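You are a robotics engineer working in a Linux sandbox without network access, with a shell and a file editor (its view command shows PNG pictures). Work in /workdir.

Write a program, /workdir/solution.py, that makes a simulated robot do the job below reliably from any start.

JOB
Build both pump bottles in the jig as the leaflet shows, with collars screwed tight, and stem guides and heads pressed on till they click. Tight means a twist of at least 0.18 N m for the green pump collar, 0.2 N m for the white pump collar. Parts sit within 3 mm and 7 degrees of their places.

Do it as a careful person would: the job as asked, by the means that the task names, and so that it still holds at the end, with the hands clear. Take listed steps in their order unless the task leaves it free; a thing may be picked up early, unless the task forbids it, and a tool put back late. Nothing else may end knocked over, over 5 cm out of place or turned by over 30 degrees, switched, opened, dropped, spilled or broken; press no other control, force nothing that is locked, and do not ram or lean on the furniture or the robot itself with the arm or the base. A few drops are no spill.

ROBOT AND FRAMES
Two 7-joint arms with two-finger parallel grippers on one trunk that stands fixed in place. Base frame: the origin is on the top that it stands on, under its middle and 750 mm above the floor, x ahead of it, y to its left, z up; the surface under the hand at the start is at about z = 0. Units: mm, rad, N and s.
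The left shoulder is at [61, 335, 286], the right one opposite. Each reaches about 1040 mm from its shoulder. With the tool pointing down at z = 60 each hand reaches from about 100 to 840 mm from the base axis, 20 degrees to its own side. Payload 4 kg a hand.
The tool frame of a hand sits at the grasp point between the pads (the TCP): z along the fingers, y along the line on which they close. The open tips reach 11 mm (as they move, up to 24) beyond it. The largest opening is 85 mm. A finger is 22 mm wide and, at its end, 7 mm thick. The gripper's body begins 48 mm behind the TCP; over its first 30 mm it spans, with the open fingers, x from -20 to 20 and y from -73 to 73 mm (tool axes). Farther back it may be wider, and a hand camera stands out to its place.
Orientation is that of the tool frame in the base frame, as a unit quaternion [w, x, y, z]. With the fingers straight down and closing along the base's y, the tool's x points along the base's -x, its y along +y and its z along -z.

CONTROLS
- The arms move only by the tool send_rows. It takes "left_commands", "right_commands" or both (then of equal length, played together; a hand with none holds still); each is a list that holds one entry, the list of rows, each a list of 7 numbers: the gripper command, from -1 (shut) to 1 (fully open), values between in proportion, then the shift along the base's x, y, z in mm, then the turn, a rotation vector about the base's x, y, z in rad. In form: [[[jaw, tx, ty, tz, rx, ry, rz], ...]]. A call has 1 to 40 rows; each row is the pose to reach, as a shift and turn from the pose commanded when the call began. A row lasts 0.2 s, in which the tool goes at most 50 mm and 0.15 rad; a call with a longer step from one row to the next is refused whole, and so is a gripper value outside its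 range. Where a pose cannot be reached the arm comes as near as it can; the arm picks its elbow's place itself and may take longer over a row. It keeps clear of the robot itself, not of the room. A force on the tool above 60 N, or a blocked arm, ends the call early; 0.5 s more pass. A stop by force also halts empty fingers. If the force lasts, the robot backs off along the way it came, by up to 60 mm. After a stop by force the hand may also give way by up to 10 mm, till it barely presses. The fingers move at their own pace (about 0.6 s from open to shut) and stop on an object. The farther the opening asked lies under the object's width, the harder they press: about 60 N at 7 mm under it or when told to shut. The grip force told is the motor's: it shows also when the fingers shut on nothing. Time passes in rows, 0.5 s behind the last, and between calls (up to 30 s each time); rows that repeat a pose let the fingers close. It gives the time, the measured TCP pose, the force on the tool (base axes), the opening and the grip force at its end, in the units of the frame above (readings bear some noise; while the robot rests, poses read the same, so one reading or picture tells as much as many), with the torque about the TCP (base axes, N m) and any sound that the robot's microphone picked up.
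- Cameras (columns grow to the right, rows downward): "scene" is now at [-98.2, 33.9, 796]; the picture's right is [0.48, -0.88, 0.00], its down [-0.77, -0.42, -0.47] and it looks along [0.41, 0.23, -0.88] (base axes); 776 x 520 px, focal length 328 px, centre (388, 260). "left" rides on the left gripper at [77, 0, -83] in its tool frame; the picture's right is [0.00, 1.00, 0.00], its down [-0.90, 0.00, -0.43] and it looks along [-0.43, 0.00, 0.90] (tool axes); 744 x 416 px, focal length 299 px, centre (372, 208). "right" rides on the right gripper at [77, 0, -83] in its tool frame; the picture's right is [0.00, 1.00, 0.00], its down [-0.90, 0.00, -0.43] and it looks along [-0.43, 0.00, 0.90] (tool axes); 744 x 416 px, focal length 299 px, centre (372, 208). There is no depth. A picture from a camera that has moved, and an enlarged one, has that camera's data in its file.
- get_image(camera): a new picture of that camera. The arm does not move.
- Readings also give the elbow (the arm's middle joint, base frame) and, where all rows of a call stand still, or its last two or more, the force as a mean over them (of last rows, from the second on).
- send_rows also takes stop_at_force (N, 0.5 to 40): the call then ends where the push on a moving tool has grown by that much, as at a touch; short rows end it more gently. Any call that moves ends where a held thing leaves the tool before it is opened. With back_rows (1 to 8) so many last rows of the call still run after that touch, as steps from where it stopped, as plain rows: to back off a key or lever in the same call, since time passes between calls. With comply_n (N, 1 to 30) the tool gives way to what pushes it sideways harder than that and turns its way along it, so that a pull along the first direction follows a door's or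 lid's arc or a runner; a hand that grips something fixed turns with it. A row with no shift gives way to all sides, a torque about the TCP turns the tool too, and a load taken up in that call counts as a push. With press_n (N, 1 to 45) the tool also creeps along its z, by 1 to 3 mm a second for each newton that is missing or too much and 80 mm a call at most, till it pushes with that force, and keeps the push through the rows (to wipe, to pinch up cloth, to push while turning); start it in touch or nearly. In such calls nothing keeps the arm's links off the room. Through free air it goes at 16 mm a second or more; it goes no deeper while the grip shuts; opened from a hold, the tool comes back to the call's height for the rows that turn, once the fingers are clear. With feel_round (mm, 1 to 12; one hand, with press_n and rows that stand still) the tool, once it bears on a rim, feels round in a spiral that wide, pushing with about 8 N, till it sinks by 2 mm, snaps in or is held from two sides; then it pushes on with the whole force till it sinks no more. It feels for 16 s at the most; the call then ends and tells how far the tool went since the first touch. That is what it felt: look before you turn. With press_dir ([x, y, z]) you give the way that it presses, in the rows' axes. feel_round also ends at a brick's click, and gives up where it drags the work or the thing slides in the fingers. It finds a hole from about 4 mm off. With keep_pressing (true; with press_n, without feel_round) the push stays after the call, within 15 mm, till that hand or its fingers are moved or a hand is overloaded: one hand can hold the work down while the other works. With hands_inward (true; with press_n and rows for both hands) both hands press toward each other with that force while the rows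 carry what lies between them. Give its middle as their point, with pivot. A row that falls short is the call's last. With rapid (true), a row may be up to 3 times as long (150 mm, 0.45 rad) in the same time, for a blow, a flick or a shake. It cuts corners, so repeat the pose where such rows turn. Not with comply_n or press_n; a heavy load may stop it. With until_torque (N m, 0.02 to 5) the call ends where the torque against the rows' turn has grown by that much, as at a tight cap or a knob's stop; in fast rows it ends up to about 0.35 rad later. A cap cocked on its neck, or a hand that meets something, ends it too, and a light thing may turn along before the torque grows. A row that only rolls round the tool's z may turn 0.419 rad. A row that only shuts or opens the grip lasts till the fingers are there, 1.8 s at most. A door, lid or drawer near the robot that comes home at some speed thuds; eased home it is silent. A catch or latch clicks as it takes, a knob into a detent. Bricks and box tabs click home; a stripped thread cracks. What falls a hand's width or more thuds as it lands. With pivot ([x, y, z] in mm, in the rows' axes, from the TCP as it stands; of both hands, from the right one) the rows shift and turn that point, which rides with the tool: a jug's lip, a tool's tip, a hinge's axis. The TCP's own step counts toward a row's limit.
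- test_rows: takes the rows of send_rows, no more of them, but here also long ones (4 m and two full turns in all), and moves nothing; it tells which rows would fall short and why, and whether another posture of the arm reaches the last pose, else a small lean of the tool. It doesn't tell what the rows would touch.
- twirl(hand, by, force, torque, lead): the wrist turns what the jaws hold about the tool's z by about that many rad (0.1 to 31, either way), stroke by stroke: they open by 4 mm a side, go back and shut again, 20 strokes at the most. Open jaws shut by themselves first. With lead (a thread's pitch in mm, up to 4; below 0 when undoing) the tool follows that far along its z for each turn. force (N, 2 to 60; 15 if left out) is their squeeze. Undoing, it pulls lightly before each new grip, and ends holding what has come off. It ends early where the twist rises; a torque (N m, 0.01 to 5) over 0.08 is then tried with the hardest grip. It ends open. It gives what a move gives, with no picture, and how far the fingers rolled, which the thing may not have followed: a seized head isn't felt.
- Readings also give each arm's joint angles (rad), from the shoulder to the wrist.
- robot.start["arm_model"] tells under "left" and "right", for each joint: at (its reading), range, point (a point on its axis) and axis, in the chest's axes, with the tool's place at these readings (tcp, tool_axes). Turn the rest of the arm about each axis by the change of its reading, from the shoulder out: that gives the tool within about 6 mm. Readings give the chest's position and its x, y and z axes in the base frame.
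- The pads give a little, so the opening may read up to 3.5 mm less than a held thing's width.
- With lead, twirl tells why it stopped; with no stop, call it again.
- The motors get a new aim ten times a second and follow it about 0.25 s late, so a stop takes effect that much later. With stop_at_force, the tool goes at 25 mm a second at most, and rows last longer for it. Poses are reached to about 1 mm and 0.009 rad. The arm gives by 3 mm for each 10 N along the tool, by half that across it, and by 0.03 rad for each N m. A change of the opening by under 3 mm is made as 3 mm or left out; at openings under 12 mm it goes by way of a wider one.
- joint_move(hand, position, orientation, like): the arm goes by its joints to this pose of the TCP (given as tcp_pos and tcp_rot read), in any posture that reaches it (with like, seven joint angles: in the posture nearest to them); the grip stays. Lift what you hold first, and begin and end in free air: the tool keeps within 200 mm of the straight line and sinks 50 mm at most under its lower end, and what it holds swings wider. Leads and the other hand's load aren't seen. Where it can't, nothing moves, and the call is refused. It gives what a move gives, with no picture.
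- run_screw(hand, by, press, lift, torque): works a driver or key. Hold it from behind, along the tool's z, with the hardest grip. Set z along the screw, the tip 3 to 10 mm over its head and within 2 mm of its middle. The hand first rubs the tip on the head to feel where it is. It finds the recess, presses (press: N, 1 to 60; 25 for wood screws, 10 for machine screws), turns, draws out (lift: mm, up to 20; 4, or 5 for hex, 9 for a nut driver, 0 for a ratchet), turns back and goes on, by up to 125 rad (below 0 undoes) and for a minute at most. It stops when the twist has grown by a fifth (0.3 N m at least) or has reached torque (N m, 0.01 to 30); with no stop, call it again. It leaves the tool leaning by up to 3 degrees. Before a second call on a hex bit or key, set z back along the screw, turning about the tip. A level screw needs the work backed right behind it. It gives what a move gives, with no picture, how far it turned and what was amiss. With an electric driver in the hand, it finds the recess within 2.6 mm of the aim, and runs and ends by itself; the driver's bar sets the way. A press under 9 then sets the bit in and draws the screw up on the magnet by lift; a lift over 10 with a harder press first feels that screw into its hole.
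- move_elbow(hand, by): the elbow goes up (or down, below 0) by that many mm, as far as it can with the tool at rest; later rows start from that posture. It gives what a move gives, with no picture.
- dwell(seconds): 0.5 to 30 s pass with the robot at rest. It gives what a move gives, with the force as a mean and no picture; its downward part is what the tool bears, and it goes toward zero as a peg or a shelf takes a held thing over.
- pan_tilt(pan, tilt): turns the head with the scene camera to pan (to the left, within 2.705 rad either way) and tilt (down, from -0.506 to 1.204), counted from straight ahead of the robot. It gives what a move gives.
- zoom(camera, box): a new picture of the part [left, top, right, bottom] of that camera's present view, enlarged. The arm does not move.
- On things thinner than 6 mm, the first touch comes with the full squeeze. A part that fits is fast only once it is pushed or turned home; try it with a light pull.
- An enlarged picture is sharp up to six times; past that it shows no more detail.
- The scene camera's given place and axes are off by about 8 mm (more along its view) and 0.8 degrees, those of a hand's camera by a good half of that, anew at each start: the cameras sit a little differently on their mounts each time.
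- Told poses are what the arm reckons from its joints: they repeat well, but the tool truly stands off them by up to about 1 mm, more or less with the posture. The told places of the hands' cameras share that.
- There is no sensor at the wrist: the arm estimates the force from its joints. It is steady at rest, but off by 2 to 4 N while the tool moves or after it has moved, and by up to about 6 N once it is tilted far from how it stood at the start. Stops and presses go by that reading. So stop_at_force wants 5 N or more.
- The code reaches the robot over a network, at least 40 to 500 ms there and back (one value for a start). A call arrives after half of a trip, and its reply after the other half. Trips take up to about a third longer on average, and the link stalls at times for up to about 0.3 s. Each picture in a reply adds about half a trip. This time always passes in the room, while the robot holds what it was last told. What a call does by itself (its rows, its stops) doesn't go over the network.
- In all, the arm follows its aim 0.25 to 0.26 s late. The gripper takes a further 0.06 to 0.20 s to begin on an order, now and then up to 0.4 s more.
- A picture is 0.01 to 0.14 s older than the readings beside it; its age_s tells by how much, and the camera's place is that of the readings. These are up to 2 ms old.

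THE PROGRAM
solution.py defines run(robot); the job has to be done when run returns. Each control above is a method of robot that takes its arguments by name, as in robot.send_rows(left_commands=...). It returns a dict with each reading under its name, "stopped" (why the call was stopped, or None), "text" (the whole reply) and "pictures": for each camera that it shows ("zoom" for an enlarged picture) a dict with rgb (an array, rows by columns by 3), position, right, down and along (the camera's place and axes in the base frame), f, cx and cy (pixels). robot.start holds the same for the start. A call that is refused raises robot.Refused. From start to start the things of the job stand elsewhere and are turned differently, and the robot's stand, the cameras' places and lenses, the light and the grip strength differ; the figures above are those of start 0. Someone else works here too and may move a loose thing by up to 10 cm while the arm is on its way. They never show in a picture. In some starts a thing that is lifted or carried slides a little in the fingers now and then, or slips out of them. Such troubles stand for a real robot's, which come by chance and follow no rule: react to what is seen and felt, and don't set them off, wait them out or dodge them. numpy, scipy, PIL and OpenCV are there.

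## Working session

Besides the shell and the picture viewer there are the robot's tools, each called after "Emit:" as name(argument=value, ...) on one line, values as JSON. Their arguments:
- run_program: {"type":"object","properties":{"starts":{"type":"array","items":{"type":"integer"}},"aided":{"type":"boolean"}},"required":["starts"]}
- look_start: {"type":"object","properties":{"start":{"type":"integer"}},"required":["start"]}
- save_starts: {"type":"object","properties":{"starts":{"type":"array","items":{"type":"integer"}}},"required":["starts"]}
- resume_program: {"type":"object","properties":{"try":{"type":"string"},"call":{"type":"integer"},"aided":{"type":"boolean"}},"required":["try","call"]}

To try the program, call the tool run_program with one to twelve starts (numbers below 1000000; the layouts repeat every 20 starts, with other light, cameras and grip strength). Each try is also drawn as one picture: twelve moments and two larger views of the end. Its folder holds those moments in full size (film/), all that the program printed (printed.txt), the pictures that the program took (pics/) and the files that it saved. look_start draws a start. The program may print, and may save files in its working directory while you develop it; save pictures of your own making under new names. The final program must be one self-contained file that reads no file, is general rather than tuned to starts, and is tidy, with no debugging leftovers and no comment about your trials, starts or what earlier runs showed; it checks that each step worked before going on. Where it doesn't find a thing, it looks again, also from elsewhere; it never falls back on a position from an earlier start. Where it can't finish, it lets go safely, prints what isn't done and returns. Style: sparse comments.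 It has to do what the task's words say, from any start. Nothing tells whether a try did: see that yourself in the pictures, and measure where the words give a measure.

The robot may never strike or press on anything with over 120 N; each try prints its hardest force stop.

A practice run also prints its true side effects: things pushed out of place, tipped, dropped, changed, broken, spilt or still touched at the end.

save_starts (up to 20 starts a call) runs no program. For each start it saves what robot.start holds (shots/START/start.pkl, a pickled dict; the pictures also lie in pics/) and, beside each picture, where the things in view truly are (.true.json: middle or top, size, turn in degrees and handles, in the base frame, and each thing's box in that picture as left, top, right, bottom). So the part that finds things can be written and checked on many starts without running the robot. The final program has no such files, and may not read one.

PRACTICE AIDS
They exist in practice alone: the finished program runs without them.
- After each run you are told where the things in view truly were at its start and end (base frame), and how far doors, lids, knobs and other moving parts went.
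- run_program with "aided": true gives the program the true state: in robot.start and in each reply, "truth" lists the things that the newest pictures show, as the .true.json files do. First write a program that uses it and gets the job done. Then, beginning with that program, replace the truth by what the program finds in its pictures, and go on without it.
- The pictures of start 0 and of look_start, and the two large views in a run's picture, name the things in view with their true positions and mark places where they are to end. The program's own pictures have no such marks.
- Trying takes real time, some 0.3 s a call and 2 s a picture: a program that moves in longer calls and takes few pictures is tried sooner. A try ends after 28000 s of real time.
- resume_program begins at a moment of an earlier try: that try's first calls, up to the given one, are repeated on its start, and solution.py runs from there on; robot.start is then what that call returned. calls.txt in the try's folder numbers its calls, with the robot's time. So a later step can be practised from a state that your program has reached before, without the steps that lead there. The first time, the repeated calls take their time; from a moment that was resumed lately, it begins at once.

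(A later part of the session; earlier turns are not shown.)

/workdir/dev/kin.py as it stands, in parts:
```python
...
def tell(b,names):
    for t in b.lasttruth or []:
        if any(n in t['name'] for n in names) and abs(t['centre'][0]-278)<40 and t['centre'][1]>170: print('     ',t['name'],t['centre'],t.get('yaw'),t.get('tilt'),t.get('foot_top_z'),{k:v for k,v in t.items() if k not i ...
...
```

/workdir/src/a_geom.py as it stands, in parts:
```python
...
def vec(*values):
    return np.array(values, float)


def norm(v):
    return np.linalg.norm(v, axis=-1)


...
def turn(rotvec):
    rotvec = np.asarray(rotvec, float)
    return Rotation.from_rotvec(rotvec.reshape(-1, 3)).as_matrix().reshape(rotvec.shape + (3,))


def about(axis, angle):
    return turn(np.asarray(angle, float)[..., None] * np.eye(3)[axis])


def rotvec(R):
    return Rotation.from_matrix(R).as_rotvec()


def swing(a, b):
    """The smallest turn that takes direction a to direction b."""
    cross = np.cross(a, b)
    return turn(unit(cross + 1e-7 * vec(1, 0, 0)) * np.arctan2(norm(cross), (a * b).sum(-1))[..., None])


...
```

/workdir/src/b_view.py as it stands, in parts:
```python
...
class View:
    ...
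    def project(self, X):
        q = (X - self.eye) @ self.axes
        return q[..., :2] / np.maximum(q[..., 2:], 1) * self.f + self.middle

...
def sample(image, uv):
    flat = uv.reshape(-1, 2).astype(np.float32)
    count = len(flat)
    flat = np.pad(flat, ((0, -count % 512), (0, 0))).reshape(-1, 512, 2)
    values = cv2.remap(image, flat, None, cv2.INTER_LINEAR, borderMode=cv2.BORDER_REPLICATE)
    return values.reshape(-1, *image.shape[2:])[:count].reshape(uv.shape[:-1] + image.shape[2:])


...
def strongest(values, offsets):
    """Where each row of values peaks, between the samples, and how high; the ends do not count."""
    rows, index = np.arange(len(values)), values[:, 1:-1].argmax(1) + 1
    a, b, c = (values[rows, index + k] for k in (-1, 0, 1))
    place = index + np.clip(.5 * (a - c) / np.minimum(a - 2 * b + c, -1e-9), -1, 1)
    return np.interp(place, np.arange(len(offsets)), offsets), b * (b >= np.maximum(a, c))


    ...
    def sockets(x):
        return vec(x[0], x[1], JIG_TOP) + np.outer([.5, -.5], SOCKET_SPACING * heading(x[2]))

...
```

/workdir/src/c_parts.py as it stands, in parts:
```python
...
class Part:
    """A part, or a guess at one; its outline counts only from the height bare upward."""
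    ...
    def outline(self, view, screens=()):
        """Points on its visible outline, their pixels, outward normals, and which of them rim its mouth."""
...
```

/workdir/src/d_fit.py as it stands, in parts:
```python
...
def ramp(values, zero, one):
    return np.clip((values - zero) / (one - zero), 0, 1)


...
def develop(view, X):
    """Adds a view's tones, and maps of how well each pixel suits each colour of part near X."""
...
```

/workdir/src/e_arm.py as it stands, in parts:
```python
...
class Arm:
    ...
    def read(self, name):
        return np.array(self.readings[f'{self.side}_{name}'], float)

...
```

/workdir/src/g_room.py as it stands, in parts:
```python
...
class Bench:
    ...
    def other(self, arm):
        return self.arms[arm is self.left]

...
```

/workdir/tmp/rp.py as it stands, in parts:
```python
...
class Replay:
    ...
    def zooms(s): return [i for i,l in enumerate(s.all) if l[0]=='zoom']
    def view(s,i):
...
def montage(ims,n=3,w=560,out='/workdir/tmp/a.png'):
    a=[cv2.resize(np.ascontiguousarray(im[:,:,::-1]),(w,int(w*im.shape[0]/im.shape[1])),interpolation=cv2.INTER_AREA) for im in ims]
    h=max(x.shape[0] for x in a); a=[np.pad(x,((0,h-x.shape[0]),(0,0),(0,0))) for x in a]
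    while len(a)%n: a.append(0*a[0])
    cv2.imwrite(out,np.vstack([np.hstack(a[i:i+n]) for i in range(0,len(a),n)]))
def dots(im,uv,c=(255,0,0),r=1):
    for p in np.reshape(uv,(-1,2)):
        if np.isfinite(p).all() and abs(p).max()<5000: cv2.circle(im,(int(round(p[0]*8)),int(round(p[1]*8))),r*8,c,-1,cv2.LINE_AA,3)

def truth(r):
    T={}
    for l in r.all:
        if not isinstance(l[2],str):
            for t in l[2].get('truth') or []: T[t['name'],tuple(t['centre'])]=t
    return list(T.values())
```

```bash
cd /workdir && cat src/e_arm.py src/g_room.py dev/s1.py
```

```text
# ---------------------------------------------------------------- one arm and its camera

CAMERA_PLACE = vec(76.5, 0, -83)
TOOL_DOWN = np.diag([-1., 1., -1.])
PARKED = vec(0, -.42, 0, 1.35, 0, .95, 0)
SWIVELS = 0., -.45, .45


class Arm:
    """One hand; p and R are the pose that it is commanded to."""

    def __init__(self, robot, side, readings):
        self.robot, self.side, self.readings = robot, side, readings
        self.gap = float(self.read('finger_gap'))
        self.resync()
        picture = robot.start['pictures'][side]
        self.mount = self.R.T @ View(picture).axes
        self.lens = picture['f'], vec(picture['cx'], picture['cy'])
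        self.correction, self.cast = np.zeros(6), np.zeros(3)
        self.first_view, self.first_gap = self.view(picture), self.gap
        self.load = np.zeros((0, 3)), np.zeros(0)

    def read(self, name):
        return np.array(self.readings[f'{self.side}_{name}'], float)

    def joints(self):
        return self.read('joint angles') * JOINT_SIGNS[self.side]

    def measured(self):
        return self.read('tcp_pos'), Rotation.from_quat(np.roll(self.read('tcp_rot'), -1)).as_matrix()

    def resync(self):
        self.p, self.R = self.measured()

    def call(self, control, **arguments):
        reply = getattr(self.robot, control)(**arguments)
        self.readings.update(reply)
        return reply

    def rows(self, steps, **options):
        """Sends rows of shift and turn; returns the reply."""
        jaw = float(np.clip(self.gap / 42.5 - 1, -1, 1))
        reply = self.call('send_rows', **{self.side + '_commands': [[[jaw, *map(float, s)] for s in steps]]}, **options)
        if reply['stopped'] or 'press_n' in options:
            self.resync()
        else:
            self.p, self.R = self.p + steps[-1][:3], turn(steps[-1][3:]) @ self.R
        return reply

    def line(self, p, R=None, step=40., **options):
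        """Goes straight to a pose; returns why it stopped short, if it did."""
        change = np.r_[p - self.p, np.zeros(3) if R is None else rotvec(R @ self.R.T)]
        count = int(np.clip(np.ceil(max(norm(change[:3]) / step, norm(change[3:]) / .12)), 1, 39))
        return self.rows(np.outer(np.minimum(np.arange(1, count + 2) / count, 1), change), **options)['stopped']

    def grip(self, gap):
        self.gap = gap
        self.rows(np.zeros((2, 6)))
        return float(self.read('finger_gap'))

    def jump(self, p, R, u):
        """Goes by the joints, to the posture nearest to u."""
        quaternion = np.roll(Rotation.from_matrix(R).as_quat(), 1)
        reply = self.call('joint_move', hand=self.side, position=p.tolist(), orientation=quaternion.tolist(),
                          like=(u * JOINT_SIGNS[self.side]).tolist())
        self.p, self.R = p, R
        if reply['stopped']:
            self.resync()
            raise Trouble(f"the {self.side} arm was stopped on its way ({reply['stopped']})")

    def look(self, X):
        """An enlarged picture that takes in the points X."""
        f, middle = self.lens
        q = (X - self.p - self.R @ CAMERA_PLACE) @ self.R @ self.mount
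        uv = np.clip(q[:, :2] / np.maximum(q[:, 2:], 1) * f + middle, 0, 2 * middle)
        half = middle * np.clip((np.ptp(uv, axis=0) / 2 / middle).max(), 1 / 6, 1)
        centre = np.clip((uv.min(0) + uv.max(0)) / 2, half, 2 * middle - half)
        reply = self.call('zoom', camera=self.side, box=np.r_[centre - half, centre + half].tolist())
        return self.view(reply['pictures']['zoom'])

    def view(self, picture):
        view = View(picture, cast=self.cast)
        p, R = self.read('tcp_pos'), view.axes @ self.mount.T
        view.hand, view.told = (p, R), (p + R @ CAMERA_PLACE, view.axes)
        view.screens = finger_boxes(p, R, float(self.read('finger_gap')))
        view.correct(self.correction)
        view.index = len(self.robot.log) - 1  #dbg
        return view

    def spheres(self, p, R, elbow, wrist, gap, load=None):
        """The hand, the arm and a load as spheres, for each pose."""
        hand, radii = (np.concatenate(pair) for pair in zip(hand_spheres(gap), load or self.load))
        links, link_radii = arm_spheres(self.side, elbow, wrist)
        return np.concatenate([p[..., None, :] + hand @ R.swapaxes(-1, -2), links], -2), np.r_[radii, link_radii]

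    def solids(self):
        wrist = self.p - HAND * self.R[:, 2]
        X, radii = self.spheres(self.p, self.R, self.read('elbow'), wrist, self.gap)
        return [ball(x, r + 10) for x, r in zip(X, radii)] + [ball(self.p, self.gap / 2 + 25)]

    def postures(self, p, R, gap, solids, swivels=SWIVELS):
        """For each swivel and pose: joint angles, the margin to the arm's limits and the room round hand and arm."""
        results = []
        for swivel in swivels:
            u, margin = inverse(self.side, p, R, swivel)
            room = np.full(len(p), -1.)
            ok = margin > 0
            if ok.any():
                room[ok] = clearance(*self.spheres(*forward(self.side, u[ok]), gap), solids)
            results.append((u, margin, room))
        return [np.array(column) for column in zip(*results)]

    def room_on_way(self, stops, solids):
        """By how much the swings through these postures are roomier than they need be."""
        u = np.concatenate([a + np.linspace(0, 1, 25)[:, None] * (b - a) for a, b in zip(stops, stops[1:])])
        p, R, elbow, wrist = forward(self.side, u)
        tips = p[:, None] + finger_points(self.gap) @ R.swapaxes(-1, -2)
        room = np.minimum(clearance(*self.spheres(p, R, elbow, wrist, self.gap), solids), clearance(tips, 5, solids))
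        return room.min() - min(14, room[0] - 2, room[-1] - 2)

    def routes(self, start, end, solids):
        """The free ways between two postures, as lists of postures to pass; the direct one first."""
        def raised(u, share):
            return u + share * (np.r_[PARKED[:6], u[6]] - u)
        ways = [[]] + [[raised((start + end) / 2, share)] for share in (.15, .3)]
        ways += [[raised(start, share), raised(end, share)] for share in (.15, .3, .6)] + [[raised((start + end) / 2, 1)]]
        narrow = []
        for way in ways:
            room = self.room_on_way([start, *way, end], solids)
            if room >= 0:
                yield way
            elif room > -10:
                narrow.append((room, way))
        yield from (way for _, way in sorted(narrow, key=lambda pair: -pair[0]))

    def travel(self, p, R, u, solids):
        """Goes by the joints to a pose; returns False if there is no way."""
        for _ in range(3):
            start = self.joints()
            for way in self.routes(start, u, solids):
                try:
                    for via in way:
                        self.jump(*forward(self.side, via)[:2], via)
                    self.jump(p, R, u)
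                    return True
                except self.robot.Refused as refusal:
                    note('refused', refusal)  #dbg
                    if abs(self.joints() - start).max() > .01:
                        break
            else:
                break
        return False

    def park(self, solids):
        u = np.r_[PARKED[:6], np.clip(self.joints()[6], -2, 2)]
        if abs(self.joints() - u).max() > .2 and not self.travel(*forward(self.side, u)[:2], u, solids):
            raise Trouble(f'the {self.side} arm cannot get out of the way')

    def vantage(self, target, distance, side, roll, solids):
        """Brings the camera to look at a target from about the given side (a unit vector) with about the given roll."""
        azimuth, slant, rolls = grid(np.arange(12) * np.pi / 6, np.radians([2, 15, 28, 40]), np.arange(16) * np.pi / 8).reshape(-1, 3).T
        out = heading(azimuth) * np.sin(slant)[:, None] + UP * np.cos(slant)[:, None]
        camera = swing(UP, out) @ about(2, rolls) @ np.diag([1., -1., -1.]) @ about(0, -.22)
        R = camera @ self.mount.T
        p = target + distance * out - R @ CAMERA_PLACE
        u, margin, room = self.postures(p, R, self.gap, solids)
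        cost = (3 * norm(out - side) + np.min([abs(wrap(rolls - r)) for r in roll], 0) + .15 * abs(u - self.joints()).max(-1)
                + awkwardness(u) + .3 * np.abs(SWIVELS)[:, None] + 99 * ((margin < 12) | (room < 15)))
        for k, i in zip(*cheapest(cost, 30)):
            if self.travel(p[i], R[i], u[k, i], solids):
                return
        raise Trouble(f'the {self.side} camera cannot get a view')
# ---------------------------------------------------------------- finding the way round the work

class Bench:
    """Both arms, and what is known of the things round them."""

    def __init__(self, robot):
        self.robot, self.readings = robot, dict(robot.start)
        self.arms = [Arm(robot, side, self.readings) for side in SHOULDER]
        self.left, self.right = self.arms
        self.fixed = [block((-300, -1200, -200), (1200, 1200, 0)), Rod(vec(0, 0, 0), vec(0, 0, 130), 65),
                      Rod(vec(0, 0, 0), vec(-40, 0, 850), 45)]
        self.fixed += [Rod(s * vec(1, 1, 0), s + 30 * UP, 58) for s in SHOULDER.values()]
        self.fittings, self.parts, self.sockets = {}, [], None

    def other(self, arm):
        return self.arms[arm is self.left]

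    def solids(self, arm=None, without=()):
        things = self.fixed + [s for group in self.fittings.values() for s in group]
        things += [s for part in self.parts if part not in without for s in part.solids()]
        return things + (self.other(arm).solids() if arm else [])

    def make_way(self, arm):
        self.other(arm).park(self.solids(self.other(arm)))

    def set_jig(self, sockets):
        self.sockets, self.jig = sockets, sockets.mean(0) * vec(1, 1, 0)
        along = unit(sockets[0] - sockets[1])
        self.jig_axes = np.stack([np.cross(along, UP), along, UP], 1)
        self.fittings['jig'] = [Box(self.jig + UP * JIG_TOP / 2, self.jig_axes, (50.5, 90.5, JIG_TOP / 2))]

    def find_jig(self):
        """Finds the jig, the wall and the leaflet roughly, with the head's camera."""
        view = View(self.robot.start['pictures']['scene'])
        pan, tilt = self.readings['head pan, tilt']
        for turned in (0, .35, -.35, None):
            sockets = find_rings(view, vec(300, 100, 0), 500, 2.)
            if sockets is not None:
                break
            if turned is None:
                raise Trouble('the jig is not to be seen')
            if not turned:
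                for arm in self.arms:
                    arm.park(self.solids(arm))
            self.robot.pan_tilt(pan=pan + turned, tilt=tilt)
            view = View(self.robot.get_image(camera='scene')['pictures']['scene'])
        self.set_jig(sockets)
        self.borders = [(point - self.jig, inward) for _, point, inward in room_borders(view, self.jig)]
        self.fence()
        self.fittings['parts board'] = [block(self.jig + vec(-200, -400, 0), self.jig + vec(300, -90, 70))]
        self.fittings['rack'] = [block(self.jig + vec(-130, 90, 0), self.jig + vec(300, 400, 145))]

    def fence(self):
        """Keeps the arms off the wall, the leaflet and the unexplored side of the table."""
        (wall, into_wall), (leaflet, into_leaflet) = self.borders
        axes = np.stack([into_wall, np.cross(UP, into_wall), UP], 1)
        self.fittings['wall'] = [Box(self.jig + wall + 195 * into_wall, axes, (200, 1500, 1500))]
        axes = np.stack([into_leaflet, np.cross(UP, into_leaflet), UP], 1) @ about(1, .38)
        self.fittings['leaflet'] = [Box(self.jig + leaflet + axes @ vec(292, 0, 0), axes, (300, 900, 310))]
        self.fittings['clutter'] = [block((170, -1100, 0), (1100, self.jig[1] - 430, 270))]

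    def calibrate(self, arm):
        """Fits the camera's mounting and the jig's place to views of the two rings."""
        self.make_way(arm)
        views, edges = [], []
        roll = np.pi / 2 if arm is self.left else -np.pi / 2
        for way, shift in ((1, -115), (1, 55), (-1, 55), (-1, -115), (0, -80), (0, 30), (2, -30)):
            arm.vantage(self.jig + vec(0, shift, JIG_TOP), 235, UP, [way * roll], self.solids(arm))
            view = arm.look(self.jig + grid([-65, 65], [-105, 105], [JIG_TOP]).reshape(-1, 3) @ self.jig_axes.T)
            rough = find_rings(view, self.jig, 140, 1.)
            note('cal', arm.side, arm.p, arm.joints(), rough is not None)  #dbg
            if rough is None:
                continue
            views.append(view)
            edges.append([ring_edge(view, centre) for centre in rough])
            if len(views) >= 4:
                arm.first_view.correct(fit_rings(views[-4:], edges[-4:], rough)[1])
                sockets, correction, misfit = fit_rings(views[-4:], edges[-4:], rough, more=pad_misfit(arm.first_view, arm.first_gap))
                if misfit < .5:
                    self.set_jig(sockets)
                    bare = sockets.mean(0) + grid([-44, -40, 40, 44], [-6, 0, 6], [0]).reshape(-1, 3) @ self.jig_axes.T
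                    arm.correction = correction
                    arm.cast = np.median([tones(view.rectified(bare)) for view in views], (0, 1)) * vec(0, 1, 1)
                    note('fit', sockets[:, :2].ravel(), correction, arm.cast, round(misfit, 3))  #dbg
                    return
        raise Trouble(f'the {arm.side} camera does not see the jig well')

    def views_of(self, arm, centre, half, distance):
        """Pictures of a box of space from four sides."""
        self.make_way(arm)
        corners = centre + grid(*[[-h, h] for h in half]).reshape(-1, 3)
        for azimuth in np.radians([-45, 45, 135, -135]):
            arm.vantage(centre, distance, unit(UP + .55 * heading(azimuth)), [0, np.pi], self.solids(arm))
            note('view', arm.side, arm.p, arm.joints())  #dbg
            yield arm.look(corners * vec(1, 1, 0) + centre[2] * UP)
def run(robot):
    b = Bench(robot); b.find_jig()
    b.calibrate(b.right); b.fence()
    list(b.views_of(b.right, b.jig + vec(50, -195, 15), (200, 110, 20), 290))
    b.calibrate(b.left)
    list(b.views_of(b.left, b.jig + vec(50, 185, 80), (190, 130, 60), 330))
    note('borders', b.borders)
```

```bash
cd /workdir; grep -n "" tmp/all.txt | sed -n 1,50p; ls runs; ls runs/023_start100 runs/023_start100/pics; cat dev/base.py | head -120
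```

```text
1:0 [432.6, 452.8, 279.1] [375.3, 24.8, 278.8] [0.503, 1.08]
2:   dust cap [644, 531, 108] -106.0 0
3:   empty blue bottle [312, 334, 61] 77.0 0
4:   green pump collar [312, -25, 9] 109.0 0
5:   green pump head [667, 449, 160] None None
6:   green pump swivel [667, 446, 136] None None
7:   green spout head [348, 52, 23] -87.0 0
8:   green stem guide [306, 98, 12] 3.0 0
9:   pump chamber [323, 415, 78] 0.0 0
10:   pump chamber [323, 485, 78] 0.0 0
11:   pump piston [131, 119, 33] -24.0 0
12:   pump piston [216, 50, 33] 152.0 0
13:   pump spring [226, -14, 15] -84.0 0
14:   pump spring [273, 36, 21] 19.0 0
15:   white pump collar [266, 96, 15] 3.0 0
16:   white spout head [345, 112, 23] -87.0 0
17:   white stem guide [215, 110, 12] 175.0 0
18:1 [375.4, 502.1, 363.6] [376.2, -0.5, 359.7] [0.33, 1.002]
19:   empty blue bottle [323, 394, 67] -155.0 0
20:   empty brown bottle [354, 500, 67] 81.0 0
21:   green pump collar [260, -10, 13] -82.0 15
22:   green spout head [433, -32, 11] 42.0 0
23:   green stem guide [255, 122, 12] 11.0 0
24:   pump chamber [435, 397, 78] -3.0 0
25:   pump chamber [438, 467, 78] -3.0 0
26:   pump piston [346, 48, 33] -108.0 0
27:   pump piston [363, 4, 33] 42.0 0
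28:   pump spring [280, 28, 21] -1.0 0
29:   pump spring [320, -15, 7] 179.0 90
30:   valve ball [240, 28, 17] -1.0 0
31:   valve ball [240, 88, 17] -1.0 0
32:   white pump collar [360, 87, 15] -1.0 0
33:   white spout head [429, 115, 17] -167.0 0
34:   white stem guide [400, 27, 12] -1.0 0
35:2 [422.3, 477.6, 310.7] [371.7, 53.9, 281.3] [0.714, 0.993]
36:   empty blue bottle [233, 429, 67] -110.0 0
37:   empty brown bottle [376, 510, 67] 167.0 0
38:   green pump collar [372, 25, 15] 0.0 0
39:   green spout head [365, -25, 11] 157.0 0
40:   green stem guide [421, 39, 12] -15.0 0
41:   pump chamber [414, 403, 78] -11.0 0
42:   pump chamber [427, 471, 78] -11.0 0
43:   pump piston [332, 25, 35] 0.0 0
44:   pump piston [451, -24, 27] -95.0 0
45:   pump spring [234, -15, 15] -153.0 0
46:   pump spring [240, 145, 7] 0.0 90
47:   valve ball [252, 25, 17] 0.0 0
48:   valve ball [252, 85, 17] 0.0 0
49:   white pump collar [370, 129, 14] -23.0 19
50:   white spout head [452, 97, 23] -90.0 0
002_start0
003_start19
004_start19
005_start19
006_start19
007_start19
008_start19
009_start19
010_start19
011_start19
012_start19
013_start19
014_start19
015_start19
016_start19
017_start19
018_start19
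019_start19
020_start10
020_start15
020_start19
020_start9
021_start19
021_start39
021_start59
022_start0
022_start10
022_start5
023_start100
023_start105
023_start106
023_start111
023_start117
023_start121
023_start128
023_start132
023_start143
023_start150
runs/023_start100:
calls.txt
film
film.png
log.pkl
out.txt
pics
printed.txt
solution.py

runs/023_start100/pics:
000_left.json
000_left.png
000_right.json
000_right.png
000_scene.json
000_scene.png
004_zoom.json
004_zoom.png
006_zoom.json
006_zoom.png
011_zoom.json
011_zoom.png
013_zoom.json
013_zoom.png
016_zoom.json
016_zoom.png
018_zoom.json
018_zoom.png
021_zoom.json
021_zoom.png
023_zoom.json
023_zoom.png
028_zoom.json
028_zoom.png
030_zoom.json
030_zoom.png
034_zoom.json
034_zoom.png
037_zoom.json
037_zoom.png
039_zoom.json
039_zoom.png
042_zoom.json
042_zoom.png
044_zoom.json
044_zoom.png
047_zoom.json
047_zoom.png
import numpy as np, cv2, pickle, time
from scipy.spatial.transform import Rotation as Ro
np.set_printoptions(precision=2,suppress=True,linewidth=200)
R0=np.diag([-1.,1,-1])
SH={'left':np.array([60.,330]),'right':np.array([60.,-330])}
def rv(v): return Ro.from_rotvec(v).as_matrix()
def ori(psi,tilt=(0,0)): return rv([tilt[0],tilt[1],0])@rv([0,0,psi])@R0
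def quat(q): return Ro.from_quat(list(q[1:])+[q[0]]).as_matrix()
class Bot:
    def __init__(s,robot):
        s.r=robot; s.last=dict(robot.start); s.log=[]
        s.jaw={h:s.last[h+'_finger_gap'] for h in SH}
        s.truth={}
    def upd(s,r):
        s.last.update(r); return r
    def pos(s,h): return np.array(s.last[h+'_tcp_pos'],float)
    def rot(s,h): return quat(s.last[h+'_tcp_rot'])
    def par(s,h):
        R=s.rot(h); z=R[:,2]; ax=np.cross([0,0,-1],z); n=np.linalg.norm(ax)
        t=ax/max(n,1e-9)*np.arctan2(n,-z[2])
        M=rv(-t)@R@R0.T; psi=np.arctan2(M[1,0],M[0,0])
        w=s.pos(h)-309.5*z; az=np.arctan2(w[1]-SH[h][1],w[0]-SH[h][0])
        j7=s.last[h+'_joint angles'][6]*(1 if h=='right' else -1)
        g=j7-np.pi+az
        psi+=2*np.pi*np.round((g-psi)/2/np.pi)
        return psi,t[:2]
    def rows(s,h,rows,**k):
        return s.upd(s.r.send_rows(**{h+'_commands':[[[float(v) for v in r] for r in rows]]},**k))
    def J(s,h): return float(np.clip(s.jaw[h]/42.5-1,-1,1))
    def move(s,h,p,psi=None,tilt=None,gap=None,step=45,turn=.14,**k):
        if gap is not None: s.jaw[h]=gap
        p=np.array(p,float)
        while True:
            a,t=s.par(h); p0=s.pos(h); Rs=s.rot(h)
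            b=a if psi is None else psi; u=t if tilt is None else np.array(tilt,float)
            ang=np.hypot(b-a,np.linalg.norm(u-t))
            n=max(1,int(np.ceil(max(np.linalg.norm(p-p0)/step,ang/turn))))
            m=min(n,38,int(2.8/max(ang/n,1e-6)))
            rows=[[s.J(h),*((p-p0)*i/n),*Ro.from_matrix(ori(a+(b-a)*i/n,t+(u-t)*i/n)@Rs.T).as_rotvec()] for i in range(1,m+1)]
            r=s.rows(h,rows,**k)
            if m==n or r['stopped']: return r
    def grip(s,h,gap):
        s.jaw[h]=gap
        return s.rows(h,[[s.J(h),0,0,0,0,0,0]]*2)
    def shot(s,cam,P=None,half=None,tag=''):
        if P is None:
            r=s.r.get_image(camera=cam); pic=r['pictures'][cam]
        else:
            if cam=='scene':
                if not hasattr(s,'sc'): s.sc=s.r.get_image(camera='scene')['pictures']['scene']
                c=s.sc; C=np.stack([c['right'],c['down'],c['along']],1); o=c['position']; f=c['f']; W,H=776,520
            else:
                R=s.rot(cam); C=R@np.array([[0,1,0],[-.9033,0,-.429],[-.429,0,.9033]]).T; o=s.pos(cam)+R@[77,0,-83]; f=298.6; W,H=744,416
            q=C.T@(np.array(P,float)-o); u=W/2+f*q[0]/q[2]; v=H/2+f*q[1]/q[2]
            hh=min(H/2,max(H/12,f*half/q[2])); hw=hh*W/H
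            u=np.clip(u,hw,W-hw); v=np.clip(v,hh,H-hh)
            r=s.r.zoom(camera=cam,box=[float(u-hw),float(v-hh),float(u+hw),float(v+hh)]); pic=r['pictures']['zoom']
        s.log.append(dict(tag=tag,cam=cam,pic=dict(pic),truth=r.get('truth'),state={k:v for k,v in s.last.items() if k not in('pictures','truth','arm_model')}))
        s.lasttruth=r.get('truth')
        return pic
    def save(s): pickle.dump(s.log,open('log.pkl','wb'))
    def show(s,h,t=''):
        L=s.last
        print(t,h,'t',L['time'],'pos',L[h+'_tcp_pos'],'par',np.round(s.par(h)[0],3),np.round(s.par(h)[1],3),'F',L[h+'_ft_force'],'T',L[h+'_wrist_torque'],'gap',L[h+'_finger_gap'],L[h+'_grasp_force'],'E',np.round(L[h+'_elbow']),'q',L[h+'_joint angles'],'stop',L['stopped'])
        x=[l for l in L['text'].split('\n') if not l.startswith(('left_','right_','time','chest','head pan')) and 'joints allow' not in l]
        if x: print('    TEXT:',x)
```

View /workdir/start0/pics/000_scene.png

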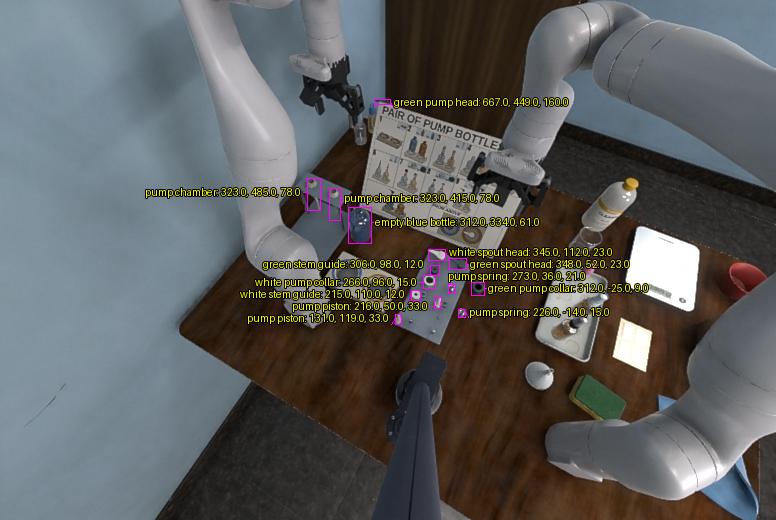

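```bash
cd /workdir && cat > tmp/t.py <<'E'
from tmp.rp import *
r=Replay('023_start106'); z=r.zooms()
ims=[r.view(i).rgb for i in z[4:8]]
print([im.shape for im in ims])
montage(ims,2,900)
T=truth(r)
for t in T: print({k:v for k,v in t.items() if k not in('box',)})
E
python3 -m tmp.t | cut -c1-260
```

```text
[(416, 744, 3), (416, 744, 3), (416, 744, 3), (416, 744, 3)]
{'name': 'empty blue bottle', 'centre': [221.0, 449.0, 65.0], 'size': [58.0, 58.0, 122.0], 'yaw': -163.0, 'tilt': 11, 'foot_top_z': [-2.0, 131.0]}
{'name': 'pump chamber', 'centre': [423.0, 485.0, 78.0], 'size': [24.0, 24.0, 126.0], 'yaw': 0.0, 'tilt': 0, 'foot_top_z': [15.0, 141.0]}
{'name': 'valve ball', 'centre': [252.0, 85.0, 17.0], 'size': [9.0, 9.0, 9.0], 'yaw': 0.0, 'tilt': 0, 'foot_top_z': [13.0, 22.0]}
{'name': 'pump spring', 'centre': [440.0, -21.0, 7.0], 'size': [14.0, 13.0, 30.0], 'yaw': 179.0, 'tilt': 90, 'foot_top_z': [0.0, 13.0]}
{'name': 'pump piston', 'centre': [280.0, 144.0, 21.0], 'size': [16.0, 16.0, 54.0], 'yaw': -73.0, 'tilt': 47, 'foot_top_z': [-4.0, 45.0]}
{'name': 'empty brown bottle', 'centre': [328.0, 487.0, 67.0], 'size': [58.0, 58.0, 122.0], 'yaw': 0.0, 'tilt': 0, 'foot_top_z': [6.0, 128.0]}
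{'name': 'pump chamber', 'centre': [423.0, 415.0, 78.0], 'size': [24.0, 24.0, 126.0], 'yaw': 0.0, 'tilt': 0, 'foot_top_z': [15.0, 141.0]}
{'name': 'valve ball', 'centre': [252.0, 25.0, 17.0], 'size': [9.0, 9.0, 9.0], 'yaw': 0.0, 'tilt': 0, 'foot_top_z': [13.0, 22.0]}
{'name': 'pump spring', 'centre': [232.0, 59.0, 21.0], 'size': [14.0, 13.0, 30.0], 'yaw': 165.0, 'tilt': 0, 'foot_top_z': [6.0, 36.0]}
{'name': 'pump piston', 'centre': [308.0, 27.0, 33.0], 'size': [16.0, 16.0, 54.0], 'yaw': -21.0, 'tilt': 0, 'foot_top_z': [6.0, 60.0]}
{'name': 'green pump collar', 'centre': [361.0, -8.0, 14.0], 'size': [29.0, 29.0, 18.0], 'yaw': 43.0, 'tilt': 21, 'foot_top_z': [-2.0, 30.0]}
{'name': 'green stem guide', 'centre': [412.0, 85.0, 12.0], 'size': [24.0, 24.0, 12.0], 'yaw': 0.0, 'tilt': 0, 'foot_top_z': [6.0, 18.0]}
{'name': 'green spout head', 'centre': [452.0, 37.0, 23.0], 'size': [49.0, 24.0, 22.0], 'yaw': -90.0, 'tilt': 0, 'foot_top_z': [12.0, 34.0]}
{'name': 'white pump collar', 'centre': [372.0, 85.0, 15.0], 'size': [29.0, 29.0, 18.0], 'yaw': 0.0, 'tilt': 0, 'foot_top_z': [6.0, 25.0]}
{'name': 'white stem guide', 'centre': [412.0, 25.0, 12.0], 'size': [24.0, 24.0, 12.0], 'yaw': 0.0, 'tilt': 0, 'foot_top_z': [6.0, 18.0]}
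{'name': 'white spout head', 'centre': [452.0, 97.0, 23.0], 'size': [49.0, 24.0, 22.0], 'yaw': -90.0, 'tilt': 0, 'foot_top_z': [12.0, 34.0]}
```

View /workdir/tmp/a.png

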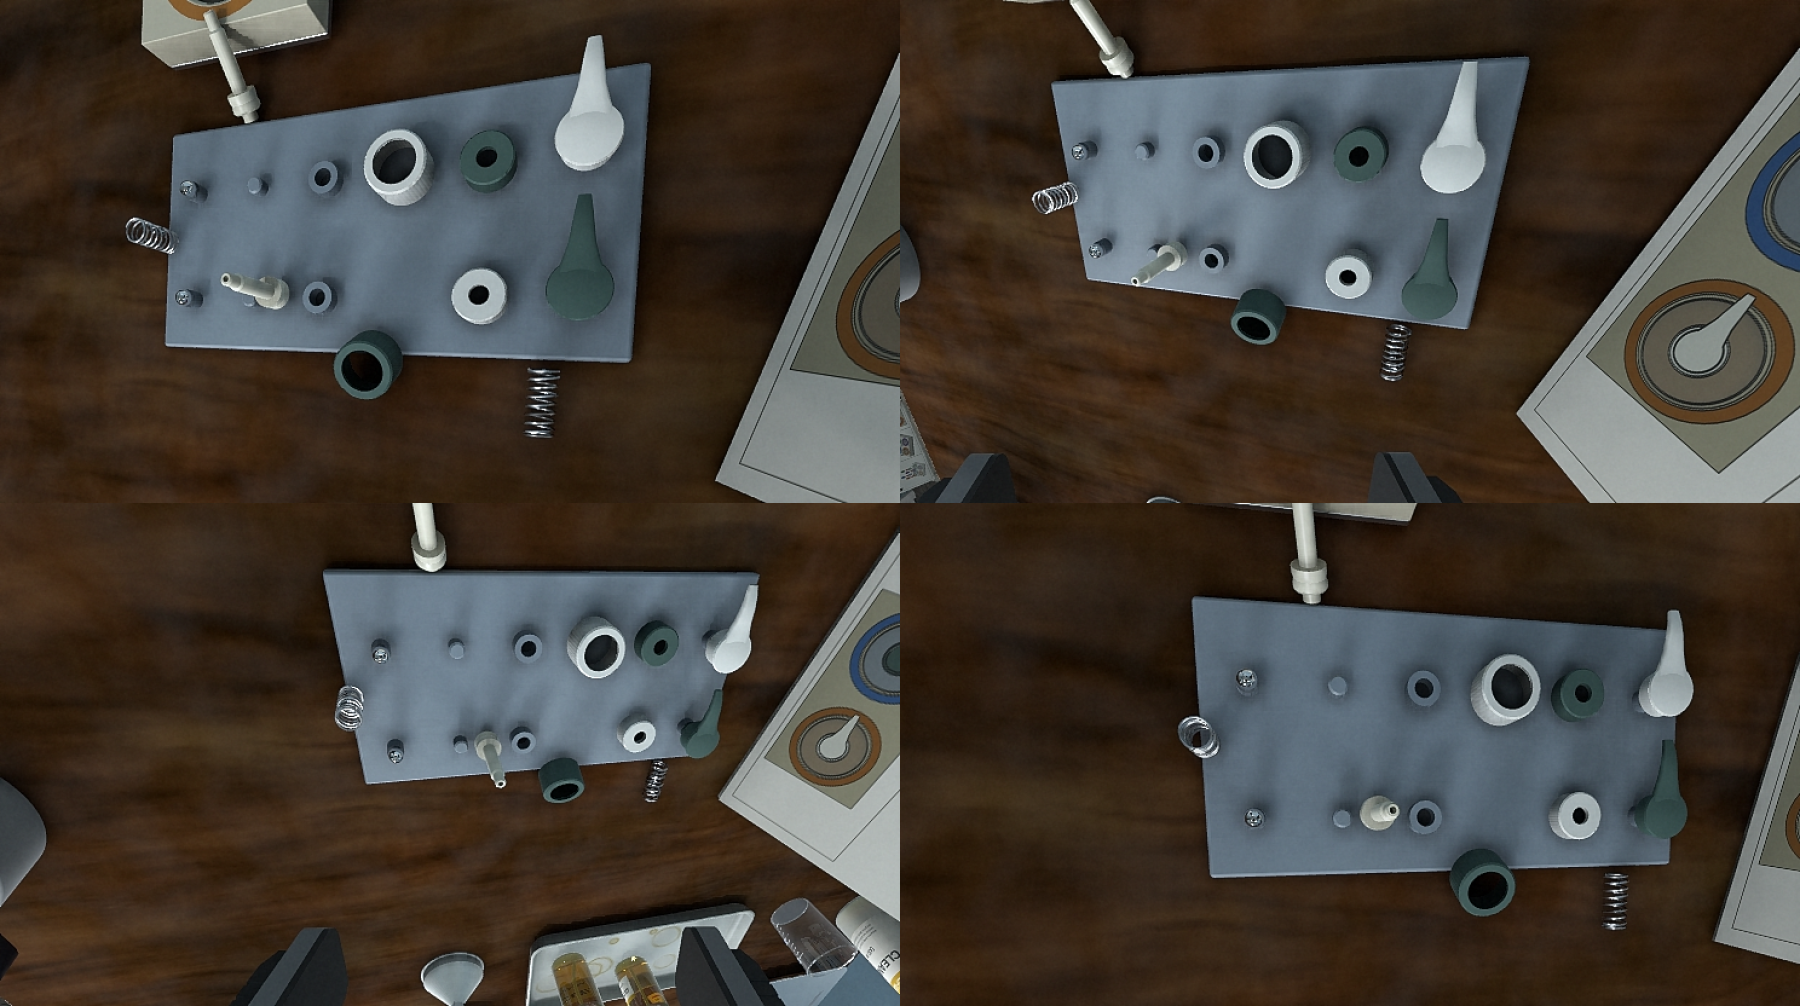

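```bash
cd /workdir && python3 - <<'E'
s=open('src/d_fit.py').read().rstrip('\n')
s+='''


def find_edges(view, part, uv, normals, inner, reach, fine):
    """How far outward of each outline pixel the picture's edge lies (mm), and how plain it is (0 to 1)."""
    scale = view.scale(part.middle())
    blur = max(.8 / scale, .15) if fine else max(reach / 5, 1 / scale)
    step = blur / 1.5
    offsets = np.arange(-round(reach / step) - 3, round(reach / step) + 4) * step
    line = uv[:, None] + normals[:, None] * scale * offsets[:, None]
    slope = 3.8 * ndimage.gaussian_filter1d(sample(view.tones if fine else view.maps[part.colour], line), 1.5, 1, 1, mode='nearest')
    response = np.tanh(norm(slope * vec(1, 3, 3)) / .6) if fine else -slope * ~inner[:, None]
    shift, _ = strongest(response * np.exp(-.7 * (offsets / reach) ** 2), offsets)
    at = np.clip(np.round((shift - offsets[0]) / step).astype(int), 0, len(offsets) - 1)
    return shift, ramp(response[np.arange(len(uv)), at], .1, .6)


def moved(part, change):
    """A copy shifted by change[:3] and turned about its middle by change[3:]."""
    new, R, middle = copy.copy(part), turn(change[3:]), part.middle()
    new.foot, new.R = middle + change[:3] + R @ (part.foot - middle), R @ part.R
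    return new


def difference(part, other):
    """The change that takes other to part; a roll about a round part's axis does not count."""
    R = part.R @ other.R.T if part.kind is HEAD else swing(other.R[:, 2], part.R[:, 2])
    return np.r_[part.middle() - other.middle(), rotvec(R)]


def leeway(shift, tilt, roll=None, axes=np.eye(3)):
    """The stiffness that holds a fit near a guess which may be off by these spreads along and about the axes."""
    spread = np.r_[np.broadcast_to(shift, 3), np.broadcast_to(tilt, 2), roll or np.max(tilt)]
    frame = np.kron(np.eye(2), axes)
    return frame @ np.diag(spread ** -2.) @ frame.T


FREE = leeway(30, 2.)
COARSE, FINE = (6, 6, 4, 4, 3, 2.5, 2), (1.5, 1.2, 1, .8, .8)


def fit(guess, views, screens=(), stiffness=FREE, coarse=COARSE, fine=FINE, start=None):
    """Moves a guess till its outline lies on the edges in the views."""
    part = start or guess
    if guess.kind is SPRING:
        coarse, fine = (*coarse, *[2] * len(fine)), ()
    for k, reach in enumerate((*coarse, *fine)):
        A, b = stiffness + leeway(2 * reach, .1 * reach), -stiffness @ difference(part, guess)
        for view in views:
            X, uv, normals, inner = part.outline(view, screens)
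            if len(X) < 5:
                continue
            shift, weight = find_edges(view, part, uv, normals, inner, reach, k >= len(coarse))
            weight = weight / (1 + (2 * shift / reach) ** 2) * (8 / reach) ** 2 / 10
            across = np.c_[normals, -(normals * (uv - view.middle)).sum(1) / view.f] @ view.axes.T
            J = np.c_[across, np.cross(X - part.middle(), across)]
            A, b = A + (J.T * weight) @ J, b + J.T @ (weight * shift)
        part = moved(part, np.linalg.solve(A, b))
    return part


def support(part, views, screens=()):
    """For each view, how well the part's colour fills its outline and ends there, and how many points tell."""
    scores, counts = [], []
    for view in views:
        X, uv, normals, inner = part.outline(view, screens)
        uv, out = uv[~inner], normals[~inner] * view.scale(part.middle())
        values = sample(view.maps[part.colour], uv[:, None] + out[:, None] * vec(-2.5, -1.2, 1.3, 2.5)[:, None]) if len(uv) else np.zeros((1, 4))
        scores.append(np.maximum(values[:, :2].mean(1) - values[:, 2:].mean(1), 0).mean())
        counts.append(len(uv))
    return vec(*scores), vec(*counts)


def sharpness(part, views, screens=()):
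    """For each view, the share of the outline that lies on an edge."""
    shares = []
    for view in views:
        X, uv, normals, inner = part.outline(view, screens)
        shift, weight = find_edges(view, part, uv, normals, inner, 1.5, True) if len(uv) else (np.zeros(1), np.zeros(1))
        shares.append((weight * ramp(abs(shift), 1, .4)).mean())
    return vec(*shares)
'''
open('src/d_fit.py','w').write(s)
E
cat >> tmp/rp.py <<'E'
KINDS={'bottle':BOTTLE,'chamber':CHAMBER,'ball':BALL,'spring':SPRING,'piston':PISTON,'collar':COLLAR,'guide':GUIDE,'head':HEAD}
def true_parts(T):
    out=[]
    for t in T:
        n=t['name']; k=[v for a,v in KINDS.items() if n.endswith(a)]
        if not k or n.startswith('green pump head') or t['centre'][0]>600: continue
        k=k[0]; c=next((c for c in('green','white','blue','brown') if c in n),{'spring':'steel','ball':'steel','piston':'cream','chamber':'cream'}.get(k.name))
        R=about(2,np.radians(t['yaw'] or 0))@about(0,np.radians(t['tilt'] or 0))
        f=vec(*t['centre'])-R[:,2]*k.height/2-(12.5*R[:,0]*-1 if k is HEAD else 0)
        p=Part(k,c,f,R); p.t=t; out.append(p)
    return out
def draw(view,parts,c=(255,0,0),up=1):
    im=cv2.resize(view.rgb,None,fx=up,fy=up,interpolation=cv2.INTER_CUBIC)
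    for p in parts: dots(im,(p.outline(view)[1]+.5)*up-.5,c,1)
    return im
def crop(im,view,X,half,up=1):
    u=(view.project(X)+.5)*up; h=half*view.scale(X)*up
    return cv2.warpAffine(im,np.array([[100/h,0,100-u[0]*100/h],[0,100/h,100-u[1]*100/h]]),(200,200),flags=cv2.INTER_AREA)
E
cat > tmp/t.py <<'E'
from tmp.rp import *
for s in (100,106,117):
  r=Replay(f'023_start{s}'); z=r.zooms()
  V=[r.view(i) for i in z[4:8]]; c=r.sockets.mean(0)*vec(1,1,0)+vec(50,-195,15)
  for v in V: develop(v,c)
  for p in true_parts(truth(r)):
    if p.kind in (BOTTLE,CHAMBER,BALL) or p.t['tilt']>3: continue
    if p.kind is HEAD:
        p.R=p.R@about(2,np.pi)
    t=time.time(); g=moved(p,vec(3,-2,2,.1,-.1,.1)); f=fit(g,V); t=time.time()-t
    d=difference(f,p)
    print(s,f'{str(p):14}',d[:3].round(1),np.degrees(d[3:]).round(),support(f,V)[0],sharpness(f,V),round(t,2))
E
python3 -m tmp.t
```

```text
100 spring         [-1.2 -0.5 -0.7] [-0.  0.  0.] [0.52 0.69 0.52 0.74] [0.42 0.63 0.42 0.52] 0.05
100 piston         [-0.4 -0.8  0.2] [-0. -0.  0.] [0.79 0.74 0.85 0.75] [0.83 0.73 0.71 0.94] 0.07
100 piston         [-0.2 -0.2  1. ] [-0.  0.  0.] [0.93 0.85 0.89 0.89] [0.98 0.92 0.87 0.93] 0.06
100 green collar   [-0.3 -0.9  0.4] [-0.  0.  0.] [0.99 0.97 0.92 0.99] [0.94 0.98 0.99 0.96] 0.06
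100 green guide    [-0.4 -0.8  0. ] [-2.  1.  0.] [0.99 0.98 0.96 1.  ] [0.76 0.81 0.86 0.8 ] 0.06
100 green head     [-0.8 -0.7 -0.9] [ 4.  3. -0.] [0.95 0.84 0.79 0.88] [0.68 0.59 0.89 0.8 ] 0.08
100 white collar   [-0.5 -1.   1.1] [-3.  1.  0.] [0.86 0.9  0.78 0.84] [0.8  0.78 0.79 0.86] 0.07
100 white guide    [-0.3 -0.2  0.9] [-0.  1.  0.] [0.61 0.83 0.9  0.8 ] [0.81 0.76 0.85 0.91] 0.06
100 white head     [-0.2 -0.9 -0.4] [ 4.  3. -0.] [0.98 0.93 0.88 0.92] [0.89 0.75 0.94 0.89] 0.08
100 spring         [-1.  -0.3 -0.7] [2. 1. 0.] [0.78 0.77 0.68 0.67] [0.96 1.   0.99 1.  ] 0.05
106 spring         [ 0.6 -0.3  1.3] [-4. -3.  0.] [0.77 0.74 0.84 0.86] [0.79 0.75 0.77 0.64] 0.05
106 piston         [ 0.3 -0.1  0. ] [0. 0. 0.] [0.98 0.69 0.93 0.99] [0.89 0.66 0.77 0.99] 0.07
106 green guide    [0.3 0.2 0.3] [-1.  0.  0.] [1. 1. 1. 1.] [0.92 0.97 0.99 0.94] 0.06
106 green head     [ 0.   0.9 -0.5] [5. 2. 0.] [0.94 0.93 0.84 0.89] [0.72 0.74 0.92 0.88] 0.08
106 white collar   [ 0.2 -0.1  0.9] [-1.  0.  0.] [0.98 0.78 0.8  1.  ] [0.91 0.87 0.91 0.96] 0.06
106 white guide    [ 0.1 -0.1  0.5] [-2.  2.  0.] [1.   0.7  0.71 0.97] [0.92 0.77 0.78 0.89] 0.06
106 white head     [ 0.3  0.8 -0.4] [ 5. -1.  0.] [0.95 0.95 0.86 0.94] [0.83 0.82 0.89 0.89] 0.08
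117 spring         [ 0.4 -0.3 -0.4] [ 5. -3.  0.] [0.81 0.74 0.76 0.76] [0.89 1.   0.93 0.95] 0.05
117 piston         [ 0.1 -0.8 -0.3] [0. 0. 0.] [0.95 0.8  0.81 0.91] [0.88 0.78 0.64 0.95] 0.07
117 spring         [ 0.2 -0.6 -0.4] [-1.  0.  0.] [0.69 0.49 0.69 0.83] [0.76 0.71 0.69 0.57] 0.05
117 piston         [ 0.  -0.8 -0.4] [0. 0. 0.] [0.91 0.81 0.86 0.86] [0.86 0.64 0.67 0.98] 0.07
117 green collar   [ 0.1 -0.6  0.3] [0. 0. 0.] [0.99 0.95 0.91 0.98] [1.   0.99 0.98 1.  ] 0.06
117 green guide    [ 0.2 -0.5 -0.3] [-0.  1.  0.] [1.   0.99 0.93 0.98] [0.86 0.92 0.97 0.88] 0.06
117 green head     [ 0.2  0.2 -1.2] [6. 0. 1.] [0.91 0.84 0.75 0.83] [0.63 0.7  0.98 0.76] 0.08
117 white guide    [ 0.1 -0.5  0.2] [ 1. -1.  0.] [0.86 0.87 0.77 0.84] [0.88 0.9  0.85 0.88] 0.06
117 white head     [ 0.4 -0.2 -0.7] [ 5. -1. -0.] [0.97 0.96 0.91 0.95] [0.9  0.91 0.89 0.89] 0.08
```

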